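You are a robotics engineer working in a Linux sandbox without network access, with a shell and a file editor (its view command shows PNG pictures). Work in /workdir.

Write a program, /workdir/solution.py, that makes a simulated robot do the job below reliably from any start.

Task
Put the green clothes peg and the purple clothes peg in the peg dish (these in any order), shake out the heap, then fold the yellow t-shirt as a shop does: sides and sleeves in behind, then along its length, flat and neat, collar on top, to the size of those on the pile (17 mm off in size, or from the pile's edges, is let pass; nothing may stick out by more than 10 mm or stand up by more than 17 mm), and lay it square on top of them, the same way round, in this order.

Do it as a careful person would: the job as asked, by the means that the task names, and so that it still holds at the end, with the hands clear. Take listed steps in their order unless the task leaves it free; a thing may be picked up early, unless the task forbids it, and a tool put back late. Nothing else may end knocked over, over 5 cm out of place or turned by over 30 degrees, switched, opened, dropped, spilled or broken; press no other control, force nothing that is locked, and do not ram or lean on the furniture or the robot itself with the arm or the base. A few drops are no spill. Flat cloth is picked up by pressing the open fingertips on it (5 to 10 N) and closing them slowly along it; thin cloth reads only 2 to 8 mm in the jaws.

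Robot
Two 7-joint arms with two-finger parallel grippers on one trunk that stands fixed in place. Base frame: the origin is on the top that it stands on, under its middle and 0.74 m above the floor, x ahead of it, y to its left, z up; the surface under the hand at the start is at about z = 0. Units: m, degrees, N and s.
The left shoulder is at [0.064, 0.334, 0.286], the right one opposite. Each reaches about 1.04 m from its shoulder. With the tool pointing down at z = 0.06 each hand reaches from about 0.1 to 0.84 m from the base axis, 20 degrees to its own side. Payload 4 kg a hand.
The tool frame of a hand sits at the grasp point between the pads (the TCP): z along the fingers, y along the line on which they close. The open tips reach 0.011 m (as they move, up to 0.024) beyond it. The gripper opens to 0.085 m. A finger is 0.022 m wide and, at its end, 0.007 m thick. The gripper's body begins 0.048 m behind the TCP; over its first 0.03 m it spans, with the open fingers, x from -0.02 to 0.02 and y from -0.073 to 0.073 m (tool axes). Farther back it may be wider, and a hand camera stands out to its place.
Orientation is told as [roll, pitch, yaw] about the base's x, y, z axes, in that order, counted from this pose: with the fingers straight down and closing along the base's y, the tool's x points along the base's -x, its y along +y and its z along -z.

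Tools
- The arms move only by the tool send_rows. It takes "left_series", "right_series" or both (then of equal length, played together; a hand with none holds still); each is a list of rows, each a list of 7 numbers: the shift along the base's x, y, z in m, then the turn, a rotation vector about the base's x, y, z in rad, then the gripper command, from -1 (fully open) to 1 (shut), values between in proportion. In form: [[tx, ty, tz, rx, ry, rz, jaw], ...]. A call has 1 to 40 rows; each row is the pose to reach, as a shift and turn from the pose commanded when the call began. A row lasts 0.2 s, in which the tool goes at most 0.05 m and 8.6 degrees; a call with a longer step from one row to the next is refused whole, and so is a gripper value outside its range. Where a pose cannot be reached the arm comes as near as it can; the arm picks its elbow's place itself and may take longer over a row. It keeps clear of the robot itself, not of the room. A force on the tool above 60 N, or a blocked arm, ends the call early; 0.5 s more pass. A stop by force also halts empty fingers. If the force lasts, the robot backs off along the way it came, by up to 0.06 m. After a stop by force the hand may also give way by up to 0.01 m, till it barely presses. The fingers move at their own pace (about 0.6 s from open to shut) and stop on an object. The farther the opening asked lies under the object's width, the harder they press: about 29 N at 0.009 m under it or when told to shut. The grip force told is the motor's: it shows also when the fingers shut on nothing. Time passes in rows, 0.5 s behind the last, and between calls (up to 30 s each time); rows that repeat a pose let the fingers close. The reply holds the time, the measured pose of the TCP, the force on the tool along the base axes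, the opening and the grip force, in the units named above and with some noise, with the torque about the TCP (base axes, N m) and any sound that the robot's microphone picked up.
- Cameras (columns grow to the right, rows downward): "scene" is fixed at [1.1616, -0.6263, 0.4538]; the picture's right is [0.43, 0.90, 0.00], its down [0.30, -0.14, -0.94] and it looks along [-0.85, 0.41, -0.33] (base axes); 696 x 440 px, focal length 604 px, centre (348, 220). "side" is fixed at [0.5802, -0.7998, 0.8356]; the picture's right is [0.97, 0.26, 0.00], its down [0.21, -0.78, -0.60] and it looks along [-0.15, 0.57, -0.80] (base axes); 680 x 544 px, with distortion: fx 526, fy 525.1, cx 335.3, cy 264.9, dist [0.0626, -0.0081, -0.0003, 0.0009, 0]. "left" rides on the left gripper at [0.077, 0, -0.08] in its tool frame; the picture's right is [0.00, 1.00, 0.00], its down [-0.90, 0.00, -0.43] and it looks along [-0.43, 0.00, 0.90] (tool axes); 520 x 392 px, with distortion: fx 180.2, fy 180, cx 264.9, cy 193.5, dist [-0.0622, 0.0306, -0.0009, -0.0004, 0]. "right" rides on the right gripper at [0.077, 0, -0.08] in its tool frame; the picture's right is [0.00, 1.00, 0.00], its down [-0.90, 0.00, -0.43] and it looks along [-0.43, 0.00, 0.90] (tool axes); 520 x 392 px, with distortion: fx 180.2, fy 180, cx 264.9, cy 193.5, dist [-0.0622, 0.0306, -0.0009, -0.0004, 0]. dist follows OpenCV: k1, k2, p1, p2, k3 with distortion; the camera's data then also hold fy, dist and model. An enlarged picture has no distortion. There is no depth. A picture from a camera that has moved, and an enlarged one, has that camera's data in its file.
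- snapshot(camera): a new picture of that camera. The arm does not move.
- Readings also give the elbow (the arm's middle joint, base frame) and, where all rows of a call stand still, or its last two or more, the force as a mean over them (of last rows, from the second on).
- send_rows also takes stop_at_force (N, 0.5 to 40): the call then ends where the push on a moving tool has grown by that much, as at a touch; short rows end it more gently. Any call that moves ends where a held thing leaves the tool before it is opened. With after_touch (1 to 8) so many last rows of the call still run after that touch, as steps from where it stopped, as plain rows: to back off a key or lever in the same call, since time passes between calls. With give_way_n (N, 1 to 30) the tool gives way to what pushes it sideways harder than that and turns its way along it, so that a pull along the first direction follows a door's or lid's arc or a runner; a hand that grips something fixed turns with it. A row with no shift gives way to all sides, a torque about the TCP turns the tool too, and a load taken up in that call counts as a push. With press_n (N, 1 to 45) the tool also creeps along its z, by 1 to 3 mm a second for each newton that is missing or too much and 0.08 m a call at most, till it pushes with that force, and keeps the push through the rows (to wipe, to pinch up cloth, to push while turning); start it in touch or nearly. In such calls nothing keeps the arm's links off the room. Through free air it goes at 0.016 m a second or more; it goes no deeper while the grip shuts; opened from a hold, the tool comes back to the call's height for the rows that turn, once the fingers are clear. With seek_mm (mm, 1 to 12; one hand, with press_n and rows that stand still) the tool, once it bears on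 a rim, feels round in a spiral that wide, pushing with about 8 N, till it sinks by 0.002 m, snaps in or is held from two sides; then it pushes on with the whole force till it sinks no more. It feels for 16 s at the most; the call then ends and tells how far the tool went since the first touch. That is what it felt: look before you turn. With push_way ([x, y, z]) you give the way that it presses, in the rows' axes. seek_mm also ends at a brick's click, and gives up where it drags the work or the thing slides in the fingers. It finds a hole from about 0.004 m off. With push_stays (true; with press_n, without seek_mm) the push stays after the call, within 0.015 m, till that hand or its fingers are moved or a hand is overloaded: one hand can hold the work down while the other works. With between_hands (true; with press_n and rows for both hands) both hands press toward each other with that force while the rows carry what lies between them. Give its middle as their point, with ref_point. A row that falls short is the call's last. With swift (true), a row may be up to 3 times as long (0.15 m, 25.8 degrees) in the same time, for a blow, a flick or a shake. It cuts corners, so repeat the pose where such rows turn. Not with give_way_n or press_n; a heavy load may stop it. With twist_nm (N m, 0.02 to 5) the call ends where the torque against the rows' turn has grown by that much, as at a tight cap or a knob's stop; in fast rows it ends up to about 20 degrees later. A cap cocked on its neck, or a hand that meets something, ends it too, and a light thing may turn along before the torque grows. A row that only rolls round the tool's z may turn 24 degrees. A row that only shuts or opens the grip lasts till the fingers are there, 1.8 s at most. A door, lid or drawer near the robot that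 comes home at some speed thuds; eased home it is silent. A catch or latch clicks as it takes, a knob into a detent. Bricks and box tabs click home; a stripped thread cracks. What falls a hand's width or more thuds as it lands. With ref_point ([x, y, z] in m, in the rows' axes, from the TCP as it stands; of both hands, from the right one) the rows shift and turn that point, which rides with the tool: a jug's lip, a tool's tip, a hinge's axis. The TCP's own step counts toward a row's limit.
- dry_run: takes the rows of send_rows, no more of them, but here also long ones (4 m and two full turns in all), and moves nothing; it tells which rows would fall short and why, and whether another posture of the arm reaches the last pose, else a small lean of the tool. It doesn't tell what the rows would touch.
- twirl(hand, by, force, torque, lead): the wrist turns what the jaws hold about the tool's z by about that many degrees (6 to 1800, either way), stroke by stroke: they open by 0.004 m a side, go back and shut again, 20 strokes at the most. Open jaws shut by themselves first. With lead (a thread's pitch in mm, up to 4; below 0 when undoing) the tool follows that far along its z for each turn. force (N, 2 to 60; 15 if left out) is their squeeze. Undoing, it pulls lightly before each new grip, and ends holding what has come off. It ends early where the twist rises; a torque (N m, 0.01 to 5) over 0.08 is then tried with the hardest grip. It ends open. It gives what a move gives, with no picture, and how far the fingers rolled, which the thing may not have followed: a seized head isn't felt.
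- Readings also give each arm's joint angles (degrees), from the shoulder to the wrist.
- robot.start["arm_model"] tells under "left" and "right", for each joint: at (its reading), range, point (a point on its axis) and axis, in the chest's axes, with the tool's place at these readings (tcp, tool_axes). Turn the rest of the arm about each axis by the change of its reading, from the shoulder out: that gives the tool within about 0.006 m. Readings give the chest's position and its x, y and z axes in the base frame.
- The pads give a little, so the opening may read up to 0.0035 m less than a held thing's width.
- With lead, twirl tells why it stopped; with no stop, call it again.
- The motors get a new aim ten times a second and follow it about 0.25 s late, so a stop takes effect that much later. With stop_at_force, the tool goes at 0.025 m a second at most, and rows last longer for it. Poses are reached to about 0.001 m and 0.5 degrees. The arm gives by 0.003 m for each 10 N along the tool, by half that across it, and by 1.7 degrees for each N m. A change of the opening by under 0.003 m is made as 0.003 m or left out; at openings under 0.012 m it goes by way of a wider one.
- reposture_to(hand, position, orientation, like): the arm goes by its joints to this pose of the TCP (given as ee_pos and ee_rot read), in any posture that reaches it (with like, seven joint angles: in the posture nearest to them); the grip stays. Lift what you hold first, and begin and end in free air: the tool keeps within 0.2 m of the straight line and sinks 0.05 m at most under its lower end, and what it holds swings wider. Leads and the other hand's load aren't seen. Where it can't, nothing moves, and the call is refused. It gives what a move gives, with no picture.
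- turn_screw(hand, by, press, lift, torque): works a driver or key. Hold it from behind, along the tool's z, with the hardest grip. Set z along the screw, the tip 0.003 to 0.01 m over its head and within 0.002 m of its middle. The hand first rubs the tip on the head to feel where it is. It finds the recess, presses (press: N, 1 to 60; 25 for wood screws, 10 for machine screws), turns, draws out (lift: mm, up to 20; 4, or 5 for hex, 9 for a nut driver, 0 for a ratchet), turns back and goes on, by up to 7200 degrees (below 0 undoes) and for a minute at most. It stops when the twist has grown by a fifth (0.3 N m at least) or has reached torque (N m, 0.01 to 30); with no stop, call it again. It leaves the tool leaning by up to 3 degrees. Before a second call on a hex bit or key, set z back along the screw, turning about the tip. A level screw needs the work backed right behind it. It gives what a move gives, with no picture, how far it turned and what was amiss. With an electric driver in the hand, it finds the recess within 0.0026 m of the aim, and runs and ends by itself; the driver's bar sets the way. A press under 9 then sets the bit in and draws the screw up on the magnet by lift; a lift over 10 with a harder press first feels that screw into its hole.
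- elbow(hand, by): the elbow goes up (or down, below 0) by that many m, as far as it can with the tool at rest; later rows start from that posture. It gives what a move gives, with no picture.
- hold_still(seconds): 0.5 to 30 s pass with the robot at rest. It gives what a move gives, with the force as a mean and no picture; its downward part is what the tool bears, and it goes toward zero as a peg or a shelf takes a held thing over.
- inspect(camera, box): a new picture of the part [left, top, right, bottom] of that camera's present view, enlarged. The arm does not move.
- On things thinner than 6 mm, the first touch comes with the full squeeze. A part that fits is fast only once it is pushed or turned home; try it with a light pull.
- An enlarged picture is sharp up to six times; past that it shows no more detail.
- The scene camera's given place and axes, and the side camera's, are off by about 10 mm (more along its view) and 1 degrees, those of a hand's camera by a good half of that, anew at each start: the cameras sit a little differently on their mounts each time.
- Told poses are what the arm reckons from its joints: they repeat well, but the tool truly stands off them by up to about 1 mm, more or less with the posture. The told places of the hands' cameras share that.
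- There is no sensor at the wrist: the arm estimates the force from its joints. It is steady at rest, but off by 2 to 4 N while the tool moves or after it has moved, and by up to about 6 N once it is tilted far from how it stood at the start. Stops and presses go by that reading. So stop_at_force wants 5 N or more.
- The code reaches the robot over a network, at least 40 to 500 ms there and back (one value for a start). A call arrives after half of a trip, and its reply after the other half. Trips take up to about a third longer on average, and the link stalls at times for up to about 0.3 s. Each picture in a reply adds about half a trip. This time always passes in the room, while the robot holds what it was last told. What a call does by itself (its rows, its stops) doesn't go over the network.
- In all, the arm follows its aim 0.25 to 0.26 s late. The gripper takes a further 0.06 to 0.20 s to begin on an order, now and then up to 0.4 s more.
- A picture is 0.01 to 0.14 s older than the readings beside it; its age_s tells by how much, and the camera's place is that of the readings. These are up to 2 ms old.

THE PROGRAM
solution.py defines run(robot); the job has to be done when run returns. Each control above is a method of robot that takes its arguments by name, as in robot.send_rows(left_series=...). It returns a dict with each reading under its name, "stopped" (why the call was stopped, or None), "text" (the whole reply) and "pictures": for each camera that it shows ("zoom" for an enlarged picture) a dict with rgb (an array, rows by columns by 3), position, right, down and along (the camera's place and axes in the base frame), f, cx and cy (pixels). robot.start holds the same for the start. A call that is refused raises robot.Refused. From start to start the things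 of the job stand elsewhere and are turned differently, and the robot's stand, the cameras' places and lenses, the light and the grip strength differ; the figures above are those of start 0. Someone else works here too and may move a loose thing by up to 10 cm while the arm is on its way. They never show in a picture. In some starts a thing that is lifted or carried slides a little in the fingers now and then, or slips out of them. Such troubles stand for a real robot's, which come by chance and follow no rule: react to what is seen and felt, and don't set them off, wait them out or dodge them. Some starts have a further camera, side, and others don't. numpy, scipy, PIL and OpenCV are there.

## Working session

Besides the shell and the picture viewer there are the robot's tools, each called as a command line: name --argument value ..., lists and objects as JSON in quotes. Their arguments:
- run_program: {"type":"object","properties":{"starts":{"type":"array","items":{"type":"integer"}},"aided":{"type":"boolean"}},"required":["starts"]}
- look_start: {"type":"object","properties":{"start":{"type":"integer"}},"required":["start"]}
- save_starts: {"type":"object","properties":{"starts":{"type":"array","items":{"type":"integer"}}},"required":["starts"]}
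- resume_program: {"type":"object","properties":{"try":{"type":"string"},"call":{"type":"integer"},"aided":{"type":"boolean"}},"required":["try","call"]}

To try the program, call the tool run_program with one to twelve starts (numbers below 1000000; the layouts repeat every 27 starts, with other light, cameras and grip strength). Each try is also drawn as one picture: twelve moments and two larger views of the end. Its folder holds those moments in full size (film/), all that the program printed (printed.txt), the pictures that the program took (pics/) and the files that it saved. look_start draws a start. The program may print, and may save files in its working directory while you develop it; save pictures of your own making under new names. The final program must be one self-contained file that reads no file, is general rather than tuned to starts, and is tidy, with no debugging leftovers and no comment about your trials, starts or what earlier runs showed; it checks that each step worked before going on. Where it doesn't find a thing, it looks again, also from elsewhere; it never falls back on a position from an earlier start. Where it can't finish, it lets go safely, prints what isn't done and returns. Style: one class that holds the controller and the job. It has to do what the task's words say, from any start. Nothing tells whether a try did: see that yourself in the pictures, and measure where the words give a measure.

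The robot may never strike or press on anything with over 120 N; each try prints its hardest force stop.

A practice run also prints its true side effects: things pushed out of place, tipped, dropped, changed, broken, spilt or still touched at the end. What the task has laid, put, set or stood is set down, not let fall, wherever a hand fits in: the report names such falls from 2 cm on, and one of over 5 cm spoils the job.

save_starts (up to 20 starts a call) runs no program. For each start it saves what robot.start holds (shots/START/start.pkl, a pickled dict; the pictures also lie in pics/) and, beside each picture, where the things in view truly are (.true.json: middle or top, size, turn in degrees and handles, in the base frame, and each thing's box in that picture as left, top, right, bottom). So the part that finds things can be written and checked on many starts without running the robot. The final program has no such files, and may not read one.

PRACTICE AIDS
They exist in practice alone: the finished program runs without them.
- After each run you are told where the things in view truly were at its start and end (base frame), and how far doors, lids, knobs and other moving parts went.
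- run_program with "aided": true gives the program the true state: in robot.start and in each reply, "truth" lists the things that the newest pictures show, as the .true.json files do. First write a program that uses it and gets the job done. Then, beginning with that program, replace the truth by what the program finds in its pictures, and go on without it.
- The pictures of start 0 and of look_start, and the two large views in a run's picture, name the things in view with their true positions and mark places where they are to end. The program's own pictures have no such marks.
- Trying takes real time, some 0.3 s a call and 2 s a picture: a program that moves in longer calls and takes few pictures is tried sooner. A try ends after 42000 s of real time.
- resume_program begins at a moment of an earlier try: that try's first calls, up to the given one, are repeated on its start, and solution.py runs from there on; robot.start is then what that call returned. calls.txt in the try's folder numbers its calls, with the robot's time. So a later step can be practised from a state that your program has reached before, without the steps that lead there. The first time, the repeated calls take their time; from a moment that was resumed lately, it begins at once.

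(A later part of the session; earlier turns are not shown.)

```bash
cd /workdir; cat src/f_cloth.py
```

```text
    # ------------------------------------------------------------ cloth in the hands

    def top_at(self, grip, gap, margin=0.003):
        """The height of what lies under the cloth where fingers so far open come down on a grip."""
        fingers = outer(grip, along(np.array([0, -gap / 2]) + CORNERS[[0, 1, 2, 3, 0]] * (0.022, gap + 0.016), 0.01))
        knuckles = outer(grip, np.array([0, -gap / 2]) + CORNERS * (0.03, gap + 0.06))
        if box_distance(self.pile, PILE, np.vstack([fingers, knuckles])).min() < margin:
            return PILE_TOP
        return BOARD_TOP if box_distance(self.board, BOARD, fingers).min() < margin else 0.0

    def above(self, p, z):
        """The pose with its fingertips at height z over what lies under the cloth there."""
        return resting(p, z + self.top_at(np.array([*(p[:2] + toward(p[5] + 90) * p[6] / 2), p[5] + 90]), p[6]))

    def cleared(self, grips, inset=INSET):
        """The grips, moved into the cloth till the fingers stand on the counter and clear of the board."""
        return [next((shifted for shifted in (moved(grip, 0, y) for y in np.arange(0, 0.06, 0.002))
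                      if self.on_counter(shifted[:2]) and not self.top_at(shifted, inset + 0.01, 0.006)), grip) for grip in grips]

    def holds_cloth(self, hands):
        return all(self.reading[hand + '_finger_gap'] > 0.0009 for hand in hands)

    def lies_as_seen(self, hand, grip, outline):
        """Whether the hand above a grip sees the cloth's edge where the outline has it."""
        cells = raster(grip, 0.09, 0.001)
        colour, seen = self.view(self.picture(hand), cells, self.top_at(grip, INSET) + 0.005)
        cloth = closed(opened(tinted(colour, 'yellow'), 2), 4)
        off = ndimage.distance_transform_edt(cloth) + ndimage.distance_transform_edt(~cloth)
        near = outline[np.linalg.norm(outline - outer(grip, (0, -0.02)), axis=1) < 0.035]
        column, row = np.int32((near - cells[0, 0]) * 1000).T
        off = off[row, column][seen[row, column]]
        self.say('edge', hand, len(off), np.median(off) if len(off) else None)  # DEV
        return len(off) < 5 or np.median(off) < 11

    def pinch(self, path, grips, outline, inset=INSET, tilt=0):
        """Takes the cloth at the start of a path: the outer finger, lower by `tilt`, gathers its edge against the inner one."""
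        own = {hand: min(grips, key=lambda grip: np.linalg.norm(grip[:2] - p[:2])) for hand, p in path[0].items()}
        gap = inset + 0.01
        start = ease({hand: changed(p, xy=outer(own[hand], (0, -gap / 3)), lean=toward(own[hand][2]) * tilt)
                      for hand, p in path[0].items()}, True)[1]

        def jaws(opening, up):
            return {hand: resting(changed(p, xy=outer(own[hand], (0, -opening / 2 - 0.001)), gap=opening),
                                  self.top_at(own[hand], gap) + up)
                    for hand, p in start.items()}

        self.home()
        if not (self.approach([jaws(gap, 0)] + path[1:], 0.08, gap)
                and all(self.lies_as_seen(hand, grip, outline) for hand, grip in own.items())):
            return False
        if self.move([ease(jaws(gap, 0.03))[1]]) and self.move([jaws(gap, 0)] * 2, 0.012):
            self.move([jaws(gap * part, 0) for part in (0.7, 0.4, 0.15, 0, 0)])
            if self.holds_cloth(own):
                return True
        self.move([jaws(gap, 0.006)] * 2 + [jaws(gap, 0.06)], 0.03)
        return False

    def release(self, hands, way, z, wipe=0.01, gap=0.024):
        """Opens the fingers, strokes the edge that they held toward the heading `way`, presses it down to z and rises."""
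        apart, level = {}, {}
        for hand in hands:
            p = self.at[hand]
            out = np.r_[toward(way + wrap(2 * (p[5] + 90 - way)) / 2), 0]
            apart[hand] = resting(changed(p, out * gap / 2, gap=gap), p[2])
            level[hand] = changed(apart[hand], out * wipe, lean=(0, 0))
        level = ease(level, True)[1]
        down = {hand: self.above(p, z) for hand, p in level.items()}
        level = {hand: changed(p, z=max(p[2], down[hand][2])) for hand, p in level.items()}
        self.move([apart, apart, level, down], 0.02, persist=1)
        self.move([ease(self.shifted(hands, (0, 0, rise)))[1] for rise in (0.03, 0.08)], 0.03, persist=1)

    # ------------------------------------------------------------ seeing the shirt

    def shirt_in(self, picture, z):
        """The shirt's outline, its hem if that shows, and whether its print shows. None unless it is all in view."""
        cells = raster(self.places['yellow'], 0.42, 0.001)
        colour, seen = self.view(picture, cells, z)
        yellow = largest(closed(opened(tinted(colour, 'yellow') & self.on_counter(cells, -0.1), 3), 4))
        if yellow.sum() < 8000:
            return None
        hull = cv2.fillConvexPoly(np.zeros(seen.shape, 'u1'), cv2.convexHull(cv2.findNonZero(np.uint8(yellow))), 1) > 0
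        printed = opened((tinted(colour, 'green') | tinted(colour, 'blue') | tinted(colour, 'red')) & hull
                         & ((box_distance(self.board, BOARD, cells) > 0.01) | (z > PILE_TOP)), 2)
        mask = ndimage.binary_fill_holes(largest(closed(yellow | printed, 4)))
        self.places['yellow'] = np.array(cv2.minEnclosingCircle(np.float32(cells[mask]))[0])
        if (ndimage.binary_dilation(mask, iterations=3) & ~seen).any():
            return None
        outline = outline_of(mask, cells)
        self.dev_view(colour, cells, outline); self.last = picture  # DEV
        return outline, find_hem(outline, colour, cells), (printed & mask).sum() > 100

    def see_shirt(self, half, z=0.005):
        if 'yellow' in self.places and box_distance(self.pile, PILE, self.places['yellow']) < 0:
            z = PILE_TOP + 0.02
        return self.find('yellow', half, z, lambda picture: self.shirt_in(picture, z))

    def misfit(self, outline, shirt, edge):
        """How far from the outline the points of an edge lie that are not beyond the counter."""
        points = outer(shirt, edge)
        return np.abs(depth_in(outline, points[self.on_counter(points)]))

    def follow(self, shirt, edge):
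        """Looks at the shirt, which should lie about in this frame and have this edge. Gives its outline and its frame."""
        self.places['yellow'] = outer(shirt, (edge.min(0) + edge.max(0)) / 2)
        outline = self.see_shirt(*((0.18, 0.012) if edge is PACKET else (0.28, 0.005)))[0]
        body = body_of(edge)
        shirt = fit_edges(outline, shirt, body[self.on_counter(outer(shirt, body))])
        self.dev_frame(shirt, edge); self.say('follow', shirt, np.percentile(self.misfit(outline, shirt, body), (50, 90, 100)), np.int32(sides_of(outline, shirt, edge[:, 1].min() + 0.02, 0.39)[::2].T * 1000).tolist()); self.keep()  # DEV
        return outline, shirt

    # ------------------------------------------------------------ finding room for the shirt

    def clearance(self, points):
        """How far points on the counter are from the board and from the robot's feet."""
        return np.min([box_distance(self.board, BOARD, points), *(np.linalg.norm(points - foot, axis=-1) - 0.05 for foot in FEET)], 0)

    def crowding(self, step, origins, angle):
        """A cost for the room that the shirt and the fingers lack in a step, for frames at these origins and one heading."""
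        area = raster((0, 0.22), 0.24, 0.04).reshape(-1, 2)
        area = np.vstack([step.edge[::3], area[depth_in(step.edge, area) > 0.015]])
        fingers = np.vstack([outer(np.array(grip), CORNERS * (0.022, 0.046) - (0, 0.016)) for grip in step.grips])
        area, fingers = (origins[:, None] + outer(np.array([0, 0, angle]), points) for points in (area, fingers))
        margin = np.minimum(self.clearance(fingers), 0.008 - box_distance(self.counter, self.counter_size, fingers)).min(1)
        cost = (160 * np.maximum(box_distance(self.counter, self.counter_size, area), 0).mean(1)
                + 50 * np.maximum(0.012 - self.clearance(area).min(1), 0) + np.interp(margin, [-1, 0.004, 0.024], [150, 0.7, 0]))
        if step.hang:       # the hands pass along two lines, which have to keep away from the robot's feet
            lines = [(side * step.hang[0] / 2, y) for side in (-1, 1) for y in np.arange(-0.03, step.hang[1] + 0.05, 0.03)]
            lines = origins[:, None] + outer(np.array([0, 0, angle]), lines)
            cost += 40 * np.maximum(0.125 - np.linalg.norm(lines[:, :, None] - FEET, axis=-1).min((1, 2)), 0)
        return cost

    def rough_effort(self, step, origins, angle):
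        """A quick guess at `effort`, for frames at these origins and one heading."""
        grips = [moved(np.array([0, 0, angle]), *grip) for grip in step.grips]
        inward = (grips[1] - grips[0])[:2]
        lean = unit(inward) * 14 * (np.linalg.norm(inward) < 0.2)
        pair = np.array([pose(outer(grip, (0, -0.015)), 0, grip[2], 0, lean * side) for grip, side in zip(grips, (1, -1))])
        pairs = pair + np.c_[origins, np.zeros((len(origins), 5))][:, None]
        cost = self.crowding(step, origins, angle) + 20 * handiness(pairs)
        if step is LAY:
            cost += 5 * handiness(pairs + [*toward(angle) * LENGTH, 0.42, 0, 0, 0, 0])
        return cost

    def effort(self, step, shirt):
        """How hard a step is with the shirt in this frame: 0 where it is easy."""
        grips, outward = [moved(shirt, *grip) for grip in step.grips], 0
        if step is LAY:
            cost = share([track[5::2] for track in lay_tracks(grips, moved(shirt, 0, INSET), *LAY.hang)], firm=())[0]
        else:
            cost, path = self.plan_stack(grips) if step is STACK else share([track[::2] for track in fold_tracks(grips, outer(shirt, step.crease))])
            outward = sum(max(-p[3:5] @ toward(grips[0][2]), 0) for p in path[0].values())
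        return cost - step.usual + outward / 8 + self.crowding(step, shirt[None, :2], shirt[2])[0]

    def total_effort(self, steps, shirt, limit=np.inf):
        """The effort of the first step, and of each later one or of sliding the shirt for it. Counts up to a limit."""
        cost = self.effort(steps[0], shirt)
        for step in steps[1:]:
            if cost < limit:
                crowded = self.crowding(step, shirt[None, :2], shirt[2])[0] > SLIDE
                cost += SLIDE if crowded else min(self.effort(step, shirt), SLIDE)
        return cost

    def places_for(self, steps, near=None):
        """For each heading the frame that promises best for these steps, with a rough cost and the cost of sliding it there."""
        middle, found = steps[0].edge.mean(0), []
        radius, most = np.linalg.norm(steps[0].edge - middle, axis=1).max(), 180 if near is None else 150 if steps[0] is STACK else 60
        centres = raster((0.4, 0), 0.45, 0.0125).reshape(-1, 2)
        centres = centres[(self.clearance(centres) > 0.09) & self.on_counter(centres, 0.07) & (centres[:, 0] > 0.12)]
        away = np.linalg.norm(centres - ((0.38, 0) if near is None else outer(near, middle)), axis=1)
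        for turn in range(-most, min(most + 1, 180), 15):
            angle = turn + (0 if near is None else near[2])
            origins = centres - outer(np.array([0, 0, angle]), middle)
            travel = away / 3 if near is None else (away + radius * np.radians(abs(turn))) / 0.3
            few = np.argsort(self.crowding(steps[0], origins, angle) + travel)[:400:2]
            cost = self.rough_effort(steps[0], origins[few], angle) + travel[few]
            few, cost = few[np.argsort(cost)[:60]], np.sort(cost)[:60]
            cost += sum(np.minimum(self.rough_effort(step, origins[few], angle), SLIDE) for step in steps[1:])
            k = few[cost.argmin()]
            found.append((cost.min(), travel[k], np.array([*origins[k], angle])))
        return sorted(found, key=lambda place: place[0])

    def plan_sites(self):
        """Notes where the shirt could be laid to be folded, and where it could first be drawn out, with their costs."""
        self.sites = []
        places = [(rough, site, steps) for steps in ([LAY] + steps_from(first) for first in (-1, 1))
                  for rough, _, site in self.places_for(steps)]
        for rough, site, steps in sorted(places, key=lambda place: place[0])[:24]:
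            limit = min([found[0] for found in self.sites] + [12]) + 2.5
            if not any(np.allclose(site, found[1]) for found in self.sites):
                cost = self.total_effort(steps, site, limit)
                self.sites += [(cost, site)] * bool(cost < limit)
        self.sites.sort(key=lambda found: found[0])
        self.drapes = [(rough + min(cost - self.sites[0][0] + (wrap(site[2] - drape[2]) / 80) ** 2 for cost, site in self.sites), drape)
                       for rough, _, drape in self.places_for([DRAPE])]
        self.say('sites', [(round(c, 2), s.round(3).tolist()) for c, s in self.sites])  # DEV

    def plan_slide(self, edge, shirt, goal, floor=0.0):
        """Cost and path for sliding the shirt from its frame to another."""
        frames = slide_frames(edge, shirt, goal)
        room = [self.clearance(outer(frame, edge)).min() for frame in frames]
        cost, path = share(slide_tracks(edge, frames, floor), firm=range(len(frames)) if edge is PACKET else ())
        return cost / 2 + 50 * max(min(room[0], 0.008) - min(room), 0), path

    def slide(self, path):
        """Presses the fingertips on the shirt and takes it along a path."""
        (z, gap), *_ = (p[[2, 6]] for p in path[0].values())
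        path = [{hand: resting(p, z) for hand, p in poses.items()} for poses in path]
        self.home()
        if self.approach(path, 0.07, gap) and self.move(path[:1], 0.015):
            self.move(path, 0.012)
        self.move([ease(self.shifted(path[0], z=z + 0.08))[1]], 0.02)

    def make_room(self, steps, outline, shirt, failures):
        """Slides the shirt on if the first of these steps is hard here, or has failed here. Gives its outline and its frame."""
        for _ in range(3):
            here = self.effort(steps[0], shirt) + 0.6 * failures
            self.say('effort', here, self.crowding(steps[0], shirt[None, :2], shirt[2]))  # DEV
            if here < SLIDE:
                break
            best = self.total_effort(steps, shirt) + 0.6 * failures - 0.2, None, None
            for rough, travel, goal in self.places_for(steps, shirt)[:12]:
                cost = travel + self.total_effort(steps, goal, best[0] - travel)
                if cost < best[0] and travel > 0.08:
                    more, path = self.plan_slide(steps[0].edge, shirt, goal)
                    best = min(best, (cost + more, path, goal), key=lambda found: found[0])
            self.say('slide', best[0], shirt, best[2])  # DEV
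            if best[1] is None:
                break
            self.slide(best[1])
            (outline, shirt), failures = self.follow(best[2], steps[0].edge), 0
        return outline, shirt

    # ------------------------------------------------------------ spreading the shirt

    def plan_lay(self, step, grips, shunned):
        """Path, grips and site of the easiest way to draw the shirt out. No path if the grips are hard to reach."""
        if step is LAY:
            options = [(cost, grips, moved(site, 0, INSET)) for cost, site in self.sites]
        else:
            options = [(cost + 2 * swap, grips[::-1] if swap else grips, site) for swap in (0, 1) for cost, site in self.drapes]
        best = 20, None, None, None
        for cost, grips, site in sorted(options, key=lambda option: option[0]):
            cost += 3 * sum(np.allclose(site, other) for other in shunned)
            if cost < min(best[0], 12):
                more, path = share(lay_tracks(grips, site, *step.hang))
                best = min(best, (cost + more, path, grips, site), key=lambda found: found[0])
        self.say('lay', best[0], best[2], best[3])  # DEV
        if best[1] and ease({hand: changed(p, lean=(0, 0)) for hand, p in best[1][0].items()}, True)[0] < 1.2:
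            return best[1:]
        return None, None, None

    def draw_out(self, step, path, site):
        """Lifts the pinched shirt, pulls it taut, shakes it if it was crumpled and draws it out. False if the arms got stuck."""
        lifted = self.move(path[1:4], 0.04, persist=1) and self.holds_cloth(HANDS)
        across = unit(path[3]['left'][:2] - path[3]['right'][:2])

        def apart(poses, span):
            middle = (poses['left'][:2] + poses['right'][:2]) / 2
            poses = {hand: changed(poses[hand], xy=middle + across * side * span / 2, lean=(0, 0)) for hand, side in zip(HANDS, (1, -1))}
            return ease({hand: changed(p, z=max(p[2], self.above(p, 0.005)[2])) for hand, p in poses.items()})[1]

        if lifted:
            self.move([apart(path[3], step.hang[0] + 0.012)], 0.02, stop_at_force=5)
        span = np.linalg.norm(self.at['left'][:2] - self.at['right'][:2]) - 0.012
        self.say('span', span + 0.012)  # DEV
        top = apart(path[3], span)
        self.move([top])
        if lifted and (step is DRAPE or not self.shaken):
            down = {hand: changed(p, (*-toward(site[2]) * 0.04, -0.07)) for hand, p in top.items()}
            self.move([down, top] * 3 + [top] * 2, swift=True)
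            self.shaken = True
        self.dev_shot(top['left'][:3] / 2 + top['right'][:3] / 2 - [0, 0, 0.22], 0.65)  # DEV
        laid = self.move([apart(poses, span) for poses in path[5:-1]], 0.035, persist=2)
        self.release(HANDS, site[2] + 180, 0.004, 0.025)
        self.places['yellow'] = outer(site, (0, 0.45 * step.hang[1]))
        return laid

    def fetch(self, outline, goal):
        """Pulls the shirt with one hand a stretch toward a place where both hands reach it."""
        tip = outline[np.linalg.norm(outline - goal, axis=1).argmin()]
        grip = min(self.cleared(tip_grips(outline)), key=lambda grip: np.linalg.norm(grip[:2] - tip))
        way = unit(goal - grip[:2]) * np.clip(np.linalg.norm(goal - grip[:2]), 0.08, 0.2)
        cost, path = share([[pose(grip[:2] + way * k, z, grip[2]) for k, z in ((0, 0), (0.2, 0.03), (1, 0.03), (1, 0.005))]])
        self.say('fetch', cost, grip, way)  # DEV
        if cost < 3 and self.pinch(path, [grip], outline, INSET + 0.004):
            self.move(path[1:], 0.03, persist=1)
            self.release(path[0], grip[2] + 180, 0.004, 0.025)
            self.places['yellow'] = self.places['yellow'] + way / 2

    def spread(self):
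        """Shakes the shirt out and lays it flat, face down. Gives its outline and its frame."""
        goal, done, shunned, held, misses = outer(self.sites[0][1], (0, LENGTH / 2)), [], [], [], 0
        for attempt in range(12):
            outline, hem, face_up = self.see_shirt(0.3 if attempt else 0.2)
            shirt, slack = fit_shirt(outline), min(0.013 + 0.003 * done.count('hem'), 0.022)
            off, sleeves = self.misfit(outline, shirt, body_of(SHIRT)), self.misfit(outline, shirt, SHIRT).max()
            self.say('shirt', shirt, 'body', np.percentile(off, (50, 90, 100)), 'sleeves', sleeves, 'hem', hem is not None, 'up', face_up, sorted(DEBUG)[:2]); DEBUG.clear()  # DEV
            self.dev_frame(shirt, SHIRT); self.keep()  # DEV
            flat = np.percentile(off, 90) < slack and off.max() < 2.5 * slack
            if flat and not face_up and sleeves < 0.09:
                return outline, shirt
            if np.percentile(off, 70) < 0.02:
                hem = stretch_between(outline, *outer(shirt, [(-HEM / 2, 0), (HEM / 2, 0)]))
            holds = [(DRAPE, tip_grips(outline, misses // 2 + rank, held), INSET + 0.004) for rank in range(4)]
            worn = misses > 2 or (done[-2:] == ['hem', 'hem'] and not flat)
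            if (done or self.shaken) and hem is not None and len(hem) > 100 and not worn:
                holds.insert(0, (LAY, hem_grips(outline, hem)[::-1 if face_up else 1], INSET))
            for step, grips, inset in holds[:1 if np.linalg.norm(outline.mean(0) - goal) > 0.2 else None]:
                path, grips, site = self.plan_lay(step, self.cleared(grips, inset), shunned)
                if path and self.pinch(path, grips, outline, inset):
                    shunned += [site] * (not self.draw_out(step, path, site))
                    done.append('hem' if step is LAY else 'tips')
                    held, misses = [p[:2] for p in self.at.values()], -1
                if path:
                    misses += 1
                    break
            else:
                self.fetch(outline, goal)
        raise RuntimeError('the shirt does not lie flat')

    # ------------------------------------------------------------ folding it

    def fold(self, grips, crease, outline, tilt, z):
        """Pinches the cloth, carries it over a crease and lets it go. False if it could not be taken."""
        cost, path = share(fold_tracks(grips, crease))
        self.say('fold', cost, grips)  # DEV
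        if cost > 4 or not self.pinch(path, grips, outline, 0.022, tilt):
            return False
        self.move(path[1:], 0.035, persist=1)
        self.release(path[0], grips[0][2], z)
        return True

    def expect(self, outline, shirt, edge, slack, name):
        if np.percentile(self.misfit(outline, shirt, body_of(edge)), 85) > slack:
            raise RuntimeError(f'the shirt is out of shape after folding {name}')

    def fold_side(self, steps, outline, shirt):
        """Folds one side and its sleeve in. Gives the new outline and frame."""
        side, second = np.sign(steps[0].crease[0]), steps[1] is DOUBLE

        def unfolded():
            return [grip for grip in self.cleared(side_grips(outline, shirt, side)) if side * inner(shirt, grip[:2])[0] > CREASE + 0.008]

        for failures in range(5):
            outline, shirt = self.make_room(steps, outline, shirt, failures)
            other = np.median(sides_of(outline, shirt, 0.03, 0.38)[:, int(side < 0)]) if second else -side * CREASE
            line = side * (CREASE - 0.001) + np.clip(other + side * CREASE, -0.008, 0.008)
            self.say('side', side, line)  # DEV
            if unfolded():
                self.fold(unfolded(), outer(shirt, (line, 0)), outline, 0, 0.003 + 0.002 * second)
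                outline, shirt = self.follow(shirt, steps[1].edge)
            if not unfolded():
                self.expect(outline, shirt, steps[1].edge, 0.024, 'a side in')
                return outline, shirt
        raise RuntimeError('a side of the shirt cannot be folded in')

    def fold_length(self, outline, shirt):
        """Folds the hem up behind the collar. Gives the new outline and frame."""
        for failures in range(5):
            outline, shirt = self.make_room([DOUBLE, STACK], outline, shirt, failures)
            y = inner(shirt, outline)[:, 1]
            line = y.max() - (LENGTH - WAIST)
            self.say('strip', np.percentile(y, 4), y.max(), line)  # DEV
            if self.fold(self.cleared(end_grips(outline, shirt, DOUBLE, 0.022)), outer(shirt, (0, line)), outline, 3, 0.005):
                outline, shirt = self.follow(shirt, PACKET)
                self.say('folded', inner(shirt, outline).min(0), inner(shirt, outline).max(0))  # DEV
                self.dev_stereo(0.02)  # DEV
                if np.ptp(inner(shirt, outline)[:, 1]) < LENGTH - 0.03:
                    self.expect(outline, shirt, PACKET, 0.024, 'it along its length')
                    return outline, shirt
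            outline, shirt = self.follow(shirt, DOUBLE.edge)
        raise RuntimeError('the shirt cannot be folded along its length')

    # ------------------------------------------------------------ laying it on the pile

    def plan_stack(self, grips):
        """Cost and path of the easiest way to take the folded shirt by its fold and turn it over onto the pile."""
        goal, turn = outer(self.pile, (0, DEEP + 0.021 - PILE[1] / 2)), wrap(self.pile[2] + 180 - grips[0][2])
        return min((share(hang_tracks(grips, goal, way)) for way in turn + np.array([0, -360, 360]) if abs(way) < 210),
                   key=lambda found: found[0])

    def turn_over(self, path, shirt):
        """Carries the pinched shirt over the pile and lays it down. If a hand loses it or gets stuck, puts it back and gives False."""
        for start, end in (1, 2), (2, len(path) - 6), (len(path) - 6, len(path)):
            laying = end == len(path)
            if laying:
                self.raise_elbows(HANDS)
                self.rest(1.0)
                self.dev_shot(path[-6]['left'][:3] / 2 + path[-6]['right'][:3] / 2 - [0, 0, 0.1], 0.45)  # DEV
            self.move(path[start:end], 0.03 if laying else 0.035, persist=2)
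            stuck = max(np.linalg.norm(self.at[hand][:3] - p[:3]) for hand, p in path[end - 1].items()) > (0.035 if laying else 0.08)
            if stuck or not (laying or self.holds_cloth(HANDS)):
                reached = np.argmin([np.linalg.norm(poses['left'][:3] - self.at['left'][:3]) for poses in path])
                self.move(path[reached:0:-1] + [{hand: resting(p, 0.008) for hand, p in path[0].items()}], 0.035, persist=2)
                self.release(HANDS, shirt[2] + 180, 0.005)
                return False
        self.release(HANDS, self.pile[2] + 180, 0.004, 0.018)
        self.places['yellow'] = self.pile[:2]
        return True

    def stack(self, outline, shirt):
        """Lays the folded shirt on the pile, collar up."""
        self.find('blue', 0.24, PILE_TOP, self.measure_pile)
        for failures in range(5):
            outline, shirt = self.make_room([STACK], outline, shirt, failures)
            grips = end_grips(outline, shirt, STACK, DEEP)
            cost, path = self.plan_stack(grips)
            path = set_back(path)
            path[-1] = {hand: resting(p, PILE_TOP + 0.004) for hand, p in path[-1].items()}
            self.say('packet', shirt, np.ptp(inner(shirt, outline), axis=0), cost); self.keep()  # DEV
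            if self.pinch(path, grips, outline, DEEP, 10) and self.turn_over(path, shirt):
                return
            outline, shirt = self.follow(shirt, PACKET)
            self.expect(outline, shirt, PACKET, 0.024, 'it and lifting it')
        raise RuntimeError('the folded shirt cannot be taken up')

    def pat(self):
        """Presses the shirt on the pile flat with the open fingertips where it is thickest."""
        spots = (-0.064, 0), (-0.064, -0.048), (0, -0.048), (0.064, -0.048), (0.064, 0)
        track = [pose(outer(self.pile, spot), PILE_TOP + z, self.pile[2], OPEN) for spot in spots for z in (0.05, 0.007)]
        path = [{hand: resting(p, p[2]) for hand, p in poses.items()} for poses in share([track], firm=range(len(track)))[1]]
        self.home()
        if self.approach(path, 0.04, OPEN):
            for up, down in zip(path[::2], path[1::2]):
                self.move([up, down, down, up], 0.025)

    def check_pile(self):
        """Looks whether the shirt lies front up on the pile, with its edges over the pile's."""
        outline, _, face_up = self.see_shirt(0.18)
        sides, y = sides_of(outline, self.pile, -0.08, 0.06), inner(self.pile, outline)[:, 1]
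        edges = np.array([np.median(sides, 0), [np.percentile(y, 5), y.max()]]) * [-1, 1] - np.array(PILE)[:, None] / 2
        self.say('placed', edges.ravel(), face_up, np.int32(sides[::2].T * 1000).tolist(), inner(self.pile, outline).min(0), inner(self.pile, outline).max(0)); self.keep()  # DEV
        self.dev_stereo(PILE_TOP + 0.025)  # DEV
        if not face_up or np.abs(edges).max() > 0.02:
            raise RuntimeError('the shirt does not lie square on the pile')
        print(f'The shirt lies on the pile, its edges within {1000 * np.abs(edges).max():.0f} mm of the others.')
```

```bash
cd /workdir; cat src/a_head.py src/e_job.py src/z_run.py
```

```text
"""Puts two pegs in their dish, spreads a heaped t-shirt, folds it and lays it on the pile."""
import itertools
import re
from collections import namedtuple

import cv2
import numpy as np
from scipy import ndimage
from scipy.optimize import least_squares
from scipy.spatial.transform import Rotation
DEBUG = []  # DEV


# ---------------------------------------------------------------- plane geometry

CORNERS = np.array([[-1, -1], [1, -1], [1, 1], [-1, 1]]) / 2


def unit(v):
    return np.asarray(v, float) / max(np.linalg.norm(v), 1e-9)


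def heading(v):
    return np.degrees(np.arctan2(v[1], v[0]))


def toward(angle):
    return np.array([np.cos(np.radians(angle)), np.sin(np.radians(angle))])


def wrap(angle):
    return (angle + 180) % 360 - 180


def outer(frame, points):
    """From a frame (x, y, heading of its y axis) to the base."""
    return frame[:2] + np.asarray(points, float) @ [toward(frame[2] - 90), toward(frame[2])]


def inner(frame, points):
    """From the base to a frame."""
    return (np.asarray(points, float) - frame[:2]) @ np.transpose([toward(frame[2] - 90), toward(frame[2])])


def moved(frame, x=0.0, y=0.0, turn=0.0):
    return np.array([*outer(frame, (x, y)), frame[2] + turn])


def box_distance(frame, size, points):
    """How far points lie outside a rectangle round the frame's origin; below 0 inside."""
    over = np.abs(inner(frame, points)) - np.asarray(size) / 2
    return np.linalg.norm(np.maximum(over, 0), axis=-1) + np.minimum(over.max(-1), 0)


def tight_box(points):
    """Frame and size of the least rectangle round points, its y axis along the longer side."""
    centre, size, turn = cv2.minAreaRect(np.float32(points * 1000))
    return np.array([*np.divide(centre, 1000), turn + 90 * (size[0] < size[1])]), np.sort(size) / 1000


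# ---------------------------------------------------------------- the controller and the job

TRANSIT = 0.14      # fingertip height at which a hand passes over everything
SLIDE = 1.2         # the effort from which the shirt is rather slid to a better place


class ShirtFolder:
    """Drives the two arms and does the job."""

    def __init__(self, robot):
        self.robot, self.reading, self.still = robot, robot.start, False
        self.at = {}                                # the pose last commanded, by hand
        self.fix, self.grey = {}, {}                # by hand: its camera's correction and the counter's colour in it
        self.counter = self.counter_size = self.board = self.pile = self.dish = None
        self.places = {}                            # where the shirt, the pile and the pegs were last seen
        self.sites, self.drapes = [], []            # costs and frames of places to fold the shirt, and to first lay it out
        self.shaken = False
        for hand in HANDS:
            self.sync(hand, OPEN)
        self.dev_start()  # DEV

    # ------------------------------------------------------------ moving

    def sync(self, hand, gap):
        """Takes the measured pose for the commanded one."""
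        turn = Rotation.from_euler('xyz', self.reading[hand + '_ee_rot'], degrees=True)
        fingers = turn.apply([0, 0, -1])
        lean = unit(fingers[:2]) * np.degrees(np.arccos(min(-fingers[2], 1)))
        p = np.array([*(self.reading[hand + '_ee_pos'] + fingers * tip_reach(gap)), *lean, 0, gap])
        p[5] = (turn_of(p).inv() * turn).as_rotvec(degrees=True)[2]
        p[5] += wrap(roll_of(hand, p)) - roll_of(hand, p)
        self.at[hand] = p

    def home(self):
        """Brings each arm to rest with its elbow up and its wrist untwisted."""
        todo = list(HANDS)
        for hand in HANDS * 2:
            if hand in todo:
                p, side = REST[hand], 1 if hand == 'left' else -1
                joints = [-side * heading(p[:2] - SHOULDER[hand][:2]), 15, 0, 90, 0, 75, -side * roll_of(hand, p)]
                try:
                    self.reading = self.robot.reposture_to(hand=hand, position=tcp_of(p).tolist(), like=np.array(joints).tolist(),
                                                           orientation=[0, 0, float(wrap(p[5]))])
                except self.robot.Refused:
                    continue
                self.sync(hand, self.reading[hand + '_finger_gap'])
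                todo.remove(hand)
        if todo:
            raise RuntimeError('an arm cannot be brought to rest')

    def raise_elbows(self, hands):
        """Swings up each elbow that has sunk to one side."""
        for hand in hands:
            sunk = arm_model(hand, self.at[hand][None])[1][0, ELBOW, 2] - self.reading[hand + '_elbow'][2]
            self.say('elbow', hand, sunk)  # DEV
            if sunk > 0.015:
                try:
                    self.reading = self.robot.elbow(hand=hand, by=float(sunk))
                    self.say_move([hand], False, 0)  # DEV
                except self.robot.Refused:
                    self.say('REFUSED elbow')  # DEV
                    continue

    def rest(self, seconds):
        self.reading, self.still = self.robot.hold_still(seconds=seconds), True

    def rows(self, poses):
        return {hand + '_series': [[*(tcp_of(p[hand]) - tcp_of(self.at[hand])).tolist(),
                                    *(turn_of(p[hand]) * turn_of(self.at[hand]).inv()).as_rotvec().tolist(),
                                    float(np.clip(1 - 2 * p[hand][6] / OPEN, -1, 1))] for p in poses] for hand in poses[0]}

    def move(self, path, step=0.044, rows=16, persist=0, **how):
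        """Follows a path, at most `step` a row and `rows` a call. False if it was cut short.

        With `persist` it takes the path up again so many times, unless the hands have met something.
        """
        hands = [hand for hand in HANDS if any(hand in poses for poses in path)]
        full = [{hand: self.at[hand] for hand in hands}]
        for poses in path:
            full.append({**full[-1], **poses})
        pace, self.still = 3 if how.get('swift') else 1, False
        dense = between(full, step * pace, 8 * pace)[1:]
        for part in np.array_split(np.arange(len(dense)), -(-len(dense) // rows)):
            try:
                self.reading = self.robot.send_rows(**self.rows([dense[k] for k in part]), **how)
                short = bool(self.reading['stopped']) or 'out of reach' in self.reading['text']
            except self.robot.Refused as refusal:
                self.say('REFUSED', refusal)  # DEV
                self.reading, short = self.robot.hold_still(seconds=0.5), True
            self.at.update({hand: dense[part[-1]][hand].copy() for hand in hands})
            short |= any(np.linalg.norm(tcp_of(self.at[hand]) - self.reading[hand + '_ee_pos']) > 0.015 for hand in hands)
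            self.say_move(hands, short, len(part))  # DEV
            if short:
                for hand in hands:
                    self.sync(hand, self.at[hand][6])
                reached = min(part, key=lambda k: sum(np.linalg.norm(dense[k][hand][:3] - self.at[hand][:3]) for hand in hands))
                if persist and reached + 1 < len(dense) and not re.search('force|block', self.reading['stopped'] or ''):
                    self.raise_elbows(hands)
                    self.move(dense[reached + 1:], step, rows, persist - 1, **how)
                return False
        return True

    def shifted(self, hands, shift=(0, 0, 0), **new):
        return {hand: changed(self.at[hand], shift, **new) for hand in hands}

    def parked(self, path):
        """A pose for the hand that has no part in a path, well clear of it."""
        busy, = path[0]
        idle, dense = HANDS[busy == 'left'], between([{busy: self.at[busy]}] + path, 0.08, 30)
        spots = np.array([changed(self.at[idle], z=max(self.at[idle][2], 0.25)), REST[idle], ASIDE[idle]])
        swept = arm_model(busy, np.array([poses[busy] for poses in dense]))[1].reshape(-1, 4) + [0, 0, 0, 0.06]
        lack, balls = arm_model(idle, spots)
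        return {idle: spots[(lack + overlap(balls, swept) + [0, 0.001, 0.002]).argmin()]}

    def go(self, goal):
        """Takes both hands through free air to their goals."""
        for _ in range(2):
            now, end = (ease({h: changed(p, z=max(p[2], TRANSIT)) for h, p in poses.items()})[1] for poses in (self.at, goal))
            clear = {hand: changed(p, xy=ASIDE[hand][:2], z=0.25, lean=(0, 0)) for hand, p in now.items()}
            ways = [[], [REST], [clear], [clear, REST]]
            for hand in HANDS:
                ways += [[{**now, hand: end[hand]}], [{**now, hand: clear[hand]}, {**end, hand: ASIDE[hand]}]]
            way = min(ways, key=lambda via: np.linalg.norm(strain([now, *via, end])) + 0.003 * len(via))
            if self.move([now, *way, end, goal], rows=40):
                return True
            self.move([{hand: changed(p, z=max(p[2], TRANSIT)) for hand, p in self.at.items()}])
            self.home()
        return False

    def approach(self, path, above, gap):
        """Brings the hands over the start of a path."""
        goal = ease({hand: changed(p, -above * tool_axes(p)[:, 2], gap=gap) for hand, p in path[0].items()})[1]
        return self.go(goal if len(goal) > 1 else {**goal, **self.parked(path)})

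    # ------------------------------------------------------------ looking

    def picture(self, hand, cells=None, z=0.0):
        """A picture from a hand at rest; with the cells of a map, enlarged on what it can see of them."""
        if not self.still:
            self.rest(0.5)
        picture = self.robot.snapshot(camera=hand)['pictures'][hand]
        if cells is not None:
            place, axes = camera_of(picture, self.fix[hand])
            spots = cells[::20, ::20].reshape(-1, 2)
            rays = (np.c_[spots, np.full(len(spots), z)] - place) @ axes.T
            pixels = picture['f'] * rays[:, :2] / np.maximum(rays[:, 2:], 0.02) + [picture['cx'], picture['cy']]
            low, high = (np.clip(edge, [70, 0], [450, 256]) for edge in (pixels.min(0), pixels.max(0)))
            if (high - low).min() > 20:
                picture = self.robot.inspect(camera=hand, box=[int(v) for v in (*low, *high)])['pictures']['zoom']
        return {**picture, 'hand': hand, 'gap': self.reading[hand + '_finger_gap']}

    def view(self, picture, cells, z):
        colour, seen = top_view(picture, self.fix[picture['hand']], cells, z)
        return colour / self.grey[picture['hand']], seen

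    def look(self, centre, half, z=0.0):
        """A picture from above of everything within `half` of a place."""
        point, found = np.array([*centre[:2], z]), []
        for hand in HANDS:
            poses, cost, balls = viewpoints(hand, point, np.clip(half / 0.56, 0.24, 0.56))
            cost += np.abs(poses[:, 5] - self.at[hand][5]) / 3000 + np.linalg.norm(poses[:, :2] - self.at[hand][:2], axis=1) / 20
            found.append((cost.min(), {hand: poses[cost.argmin()]}))
        goal = min(found, key=lambda option: option[0])[1]
        (hand, p), = goal.items()
        self.go({**goal, **self.parked([goal, {hand: changed(p, z=p[2] / 2)}])})
        return self.picture(hand, raster(centre, half, 0.002), z)

    def on_counter(self, points, margin=0.0):
        return box_distance(self.counter, self.counter_size, points) < -margin

    def survey(self):
        """Looks over the whole counter: calibrates the cameras and notes roughly where the things are."""
        self.say('survey')  # DEV
        shots, cells = [], raster((0.35, 0), 0.85, 0.002)
        stops = [((0.36, 0.28), 0.40, 180, (0, 12)), ((0.42, 0.24), 0.44, 270, (0, 0)), ((0.54, 0.24), 0.44, 270, (26, 0)),
                 ((0.38, 0.20), 0.40, 360, (0, 0)), ((0.34, 0.22), 0.22, 230, (0, 0)), ((0.42, 0.32), 0.42, 300, (10, 16))]
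        for count, (xy, z, closing, lean) in enumerate(stops * 2, 1):
            flip = np.array([1, -1])
            self.go(ease({'left': pose(xy, z, closing, OPEN, lean),
                          'right': pose(xy * flip, z, 540 - closing, OPEN, lean * flip)})[1])
            shots = shots[-10:] + [(hand, self.picture(hand)) for hand in HANDS]
            if count % len(stops) == 0:
                self.fix, matches, error = calibrate(shots)
                self.say('calibrated', matches, error, self.fix)  # DEV
                if matches > 150 and error < 0.001:
                    break
        else:
            raise RuntimeError('the cameras cannot be calibrated')
        views = [top_view(picture, self.fix[hand], cells, 0) for hand, picture in shots]
        self.counter, self.counter_size, bare = find_counter(views, cells)
        for hand in HANDS:
            self.grey[hand] = np.median(np.vstack([colour[seen & bare] for (colour, seen), shot in zip(views, shots)
                                                   if shot[0] == hand]), 0)
        self.places = {}
        for name, z in ('yellow', 0.02), ('blue', PILE_TOP), ('green', 0.025), ('purple', 0.025):
            votes = sum(blur(tinted(self.view(picture, cells, z)[0], name), 2) for _, picture in shots)
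            votes *= self.on_counter(cells, -0.02)
            if votes.max() > 0.8:
                self.places[name] = cells[largest(votes > 0.45 * votes.max())].mean(0)
        if 'yellow' in self.places:     # the counter goes on behind the shirt
            for half in 0.2, 0.3:
                picture = self.look(self.places['yellow'], half)
                views.append(top_view(picture, self.fix[picture['hand']], cells, 0))
            self.counter, self.counter_size, _ = find_counter(views, cells)
        self.say('counter', self.counter, self.counter_size, self.places, self.grey)  # DEV

    def find(self, name, half, z, measure):
        """Looks at the thing of this colour until `measure` makes something of the picture, surveying anew if need be."""
        for attempt in range(4):
            if attempt == 2 or name not in self.places:
                self.survey()
            if name in self.places:
                found = measure(self.look(self.places[name], half + 0.1 * (attempt % 2), z))
                if found is not None:
                    return found
        raise RuntimeError(f'the {name} thing is not to be found')

    def measure_pile(self, picture):
        """Notes the frames of the pile and of its board."""
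        cells = raster(self.places['blue'], 0.36, 0.001)
        colour, seen = self.view(picture, cells, PILE_TOP - 0.012)
        blue = largest(opened(tinted(colour, 'blue') & self.on_counter(cells, -0.03), 2))
        if blue.sum() < 5000:
            return None
        self.places['blue'] = cells[blue].mean(0)
        if blue.sum() < 30000 or (ndimage.binary_dilation(blue, iterations=3) & ~seen).any():
            return None
        self.pile = find_pile(cells[blue])
        self.board = moved(self.pile, *BOARD_UNDER_PILE)
        self.say('pile', self.pile, 'board', self.board)  # DEV
        return self.pile

    # ------------------------------------------------------------ the pegs

    def floor_at(self, point):
        return BOARD_TOP if box_distance(self.board, BOARD, point[:2]) < 0.012 else 0.0

    def dish_in(self, picture, near, half, guess=None):
        cells = raster(near, half, 0.001)
        colour, seen = self.view(picture, cells, BOARD_TOP + DISH_RIM)
        seen &= self.on_counter(cells, -0.03)
        frame, score = find_dish(colour, seen, cells, guess) if seen.any() else (None, 0)
        self.say('dish', frame, score)  # DEV
        return frame if score > (0.98 if guess is None else 0.66) else None

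    def peg_in(self, picture, name):
        cells = raster(self.places[name], 0.25, 0.001)
        peg = find_peg(self.view(picture, cells, 0.025)[0], cells, name, self.on_counter(cells, -0.02))
        if peg:
            self.places[name] = peg[0][:2]
        return peg

    def find_the_dish(self):
        """Looks for the dish where it was, or else on the board's free end, then from straight above it."""
        half = 0.2 if self.dish is None else 0.14
        for _ in range(6):
            near = self.board[:2] * 2 - self.pile[:2] if self.dish is None else self.dish[:2]
            picture = self.look(near, half, BOARD_TOP + DISH_RIM)
            frame = self.dish_in(picture, near, half)
            if frame is None:
                half = min(half + 0.08, 0.34)
            else:
                self.dish = frame
                if np.linalg.norm(frame[:2] - near) < 0.02 and half < 0.15:
                    return picture
                half = 0.14
        raise RuntimeError('the peg dish is not to be found')

    def peg_grip(self, frame, points, others, margin):
        """Where on a peg, and how wide open, the fingers pass best between it, the other peg and the dish with a margin."""
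        best = -np.inf, None
        for lengthwise, across, gap in itertools.product((0, -0.007, 0.007, -0.014, 0.014), np.arange(-4, 5, 2) / 1000, (0.024, 0.03, 0.036)):
            grip = moved(frame, across, lengthwise)
            room = []
            for side in -1, 1:
                finger = moved(grip, side * (gap / 2 + 0.004))
                room += [box_distance(finger, (0.008, 0.022), np.vstack([points, *others])).min(),
                         box_distance(self.dish, DISH, outer(finger, CORNERS * (0.008, 0.022))).min() - margin]
            score = min(*room, 0.008) - 0.1 * abs(lengthwise) - 0.2 * abs(across)
            if score > best[0]:
                best = score, (grip, gap)
        return best[1]

    def dish_slot(self, name, pegs):
        """The frame in the dish in which a peg is to lie: along it, on the side that the other peg leaves free."""
        inside = [inner(self.dish, pegs[other][0][:2]) for other in pegs if other != name]
        taken = [x for x, y in inside if abs(x) < DISH[0] / 2 and abs(y) < DISH[1] / 2]
        return moved(self.dish, -0.015 * np.copysign(1, taken[0]) if taken else 0.013)

    def put_peg(self, name, pegs, failures):
        """One try at carrying a peg into the dish."""
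        self.say('put', name)  # DEV
        frame, points = pegs[name]
        others = [pegs[other][1] for other in pegs if other != name]
        low, high = self.floor_at(frame) + 0.003, BOARD_TOP + DISH_RIM + 0.012
        slot, options = self.dish_slot(name, pegs), []
        for turn in wrap(2 * (slot[2] - frame[2])) / 2 + np.array([0, -180, 180]):
            cost, path = carry([pose(frame, low, frame[2] + 90), pose(slot, high, frame[2] + 90 + turn)])
            options.append((cost + abs(turn) / 1500, path))
        path = min(options, key=lambda option: option[0])[1]
        (hand, first), = path[0].items()
        last = path[1][hand]
        self.approach([{hand: changed(first, -0.03 * tool_axes(first)[:, 0])}] + path, 0.075, 0.04)
        peg = self.peg_in(self.picture(hand), name)
        if not peg or np.linalg.norm(peg[0][:2] - frame[:2]) > 0.012 or abs(wrap(2 * (peg[0][2] - frame[2]))) > 30:
            return
        grip, gap = self.peg_grip(*peg, others, 0.002 * (1 + failures))
        first = changed(first, xy=grip[:2], yaw=first[5] + wrap(2 * (grip[2] - first[5])) / 2, gap=gap)
        first[2] += np.abs(tool_axes(first)[2, :2]) @ [0.011, 0.012]
        back = -tool_axes(first)[:, 2]
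        if (self.move([{hand: changed(first, back * 0.05)}]) and self.move([{hand: first}], stop_at_force=10)
                and self.move([{hand: changed(first, gap=0)}] * 3) and self.holds_peg(hand)):
            self.move([{hand: changed(first, z=high, gap=0)}], 0.02)
            if not self.lower_peg(hand, last, (grip - peg[0])[:2] @ toward(first[5]), first[2] - self.floor_at(frame)):
                self.move([self.shifted([hand], z=high), {hand: changed(first, z=high, gap=0)}], 0.03)
                self.move([{hand: changed(first, gap=0)}], stop_at_force=8)
        self.move([self.shifted([hand], gap=min(self.reading[hand + '_finger_gap'] + 0.008, gap))] * 3)
        self.move([self.shifted([hand], -0.06 * tool_axes(self.at[hand])[:, 2])], 0.03)

    def holds_peg(self, hand):
        return 0.006 < self.reading[hand + '_finger_gap'] < 0.024

    def lower_peg(self, hand, over, off_centre, height):
        """Looks at the dish once more and sets the held peg down in it. False if the peg is still held above it."""
        self.move([{hand: changed(over, -0.04 * tool_axes(over)[:, 0] * [1, 1, 0] + [0, 0, 0.008])}], 0.03)
        if not self.holds_peg(hand):
            return True
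        if self.dish_in(self.picture(hand), self.dish[:2], 0.1, self.dish) is None:
            return False
        over = changed(over, xy=over[:2] + off_centre * toward(over[5]))
        floor = self.floor_at(self.dish) + DISH_FLOOR + height
        self.move([{hand: over}], 0.03)
        self.move([{hand: changed(over, z=floor + 0.0005)}], stop_at_force=8)
        return self.at[hand][2] < floor + 0.012

    def tidy_pegs(self):
        tried = []
        for _ in range(10):
            picture = self.find_the_dish()
            pegs = {name: self.peg_in(picture, name) if name in self.places else None for name in PEGS}
            for name in PEGS:
                pegs[name] = pegs[name] or self.find(name, 0.14, 0.025, lambda shot: self.peg_in(shot, name))
            loose = [name for name in PEGS if np.percentile(box_distance(self.dish, DISH, pegs[name][1]), 98) > -0.002]
            self.say('pegs', {n: p[0] for n, p in pegs.items()}, loose)  # DEV
            if not loose:
                return
            name = max(loose, key=lambda peg: np.linalg.norm(pegs[peg][0][:2] - self.dish[:2]))
            self.put_peg(name, pegs, tried.count(name))
            tried.append(name)
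        raise RuntimeError('the pegs are not both in the dish')


    # ------------------------------------------------------------ the job

    def fold_shirt(self):
        """Takes the shirt from however it lies to the top of the pile."""
        self.plan_sites()
        outline, shirt = self.spread()
        steps = min((steps_from(first) for first in (-1, 1)), key=lambda steps: self.total_effort(steps[:2], shirt))
        outline, shirt = self.fold_side(steps, outline, shirt)
        outline, shirt = self.fold_side(steps[1:], outline, shirt)
        outline, shirt = self.fold_length(outline, shirt)
        self.stack(outline, shirt)
        self.pat()
        self.check_pile()

    def tidy_shirt(self):
        """Folds the shirt onto the pile, from the beginning again if it gets out of shape."""
        self.find('blue', 0.24, PILE_TOP, self.measure_pile)
        for tries_left in 2, 1, 0:
            try:
                return self.fold_shirt()
            except (RuntimeError, ValueError, IndexError) as trouble:
                self.say('TROUBLE', __import__('traceback').format_exc())  # DEV
                if not tries_left:
                    raise
                print(f'Beginning the shirt again: {trouble}.')
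                self.withdraw()

    def withdraw(self):
        """Sets down whatever a hand still holds and takes both hands clear."""
        for hand in HANDS:
            if self.at[hand][6] < 0.001 and self.holds_cloth([hand]):
                self.move([{hand: self.above(self.at[hand], 0.004)}], stop_at_force=8)
                self.move([self.shifted([hand], gap=0.03)] * 3)
        self.go(REST)

    def run(self):
        todo = ['putting the pegs in the dish', 'folding the shirt onto the pile']
        try:
            self.home()
            self.survey()
            self.find('blue', 0.24, PILE_TOP, self.measure_pile)
            self.keep()  # DEV
            for step in self.tidy_pegs, self.tidy_shirt:
                step()
                todo.pop(0)
        except Exception as trouble:
            self.say('TROUBLE', __import__('traceback').format_exc())  # DEV
            print(f'Not done: {" and ".join(todo)} ({trouble}).')
        self.withdraw()
        print(f'took {self.clock() - self.t0:.0f} s', '.' * 1300)  # DEV


KNOBS = dict()  # DEV


def run(robot):
    ShirtFolder(robot).run()
```

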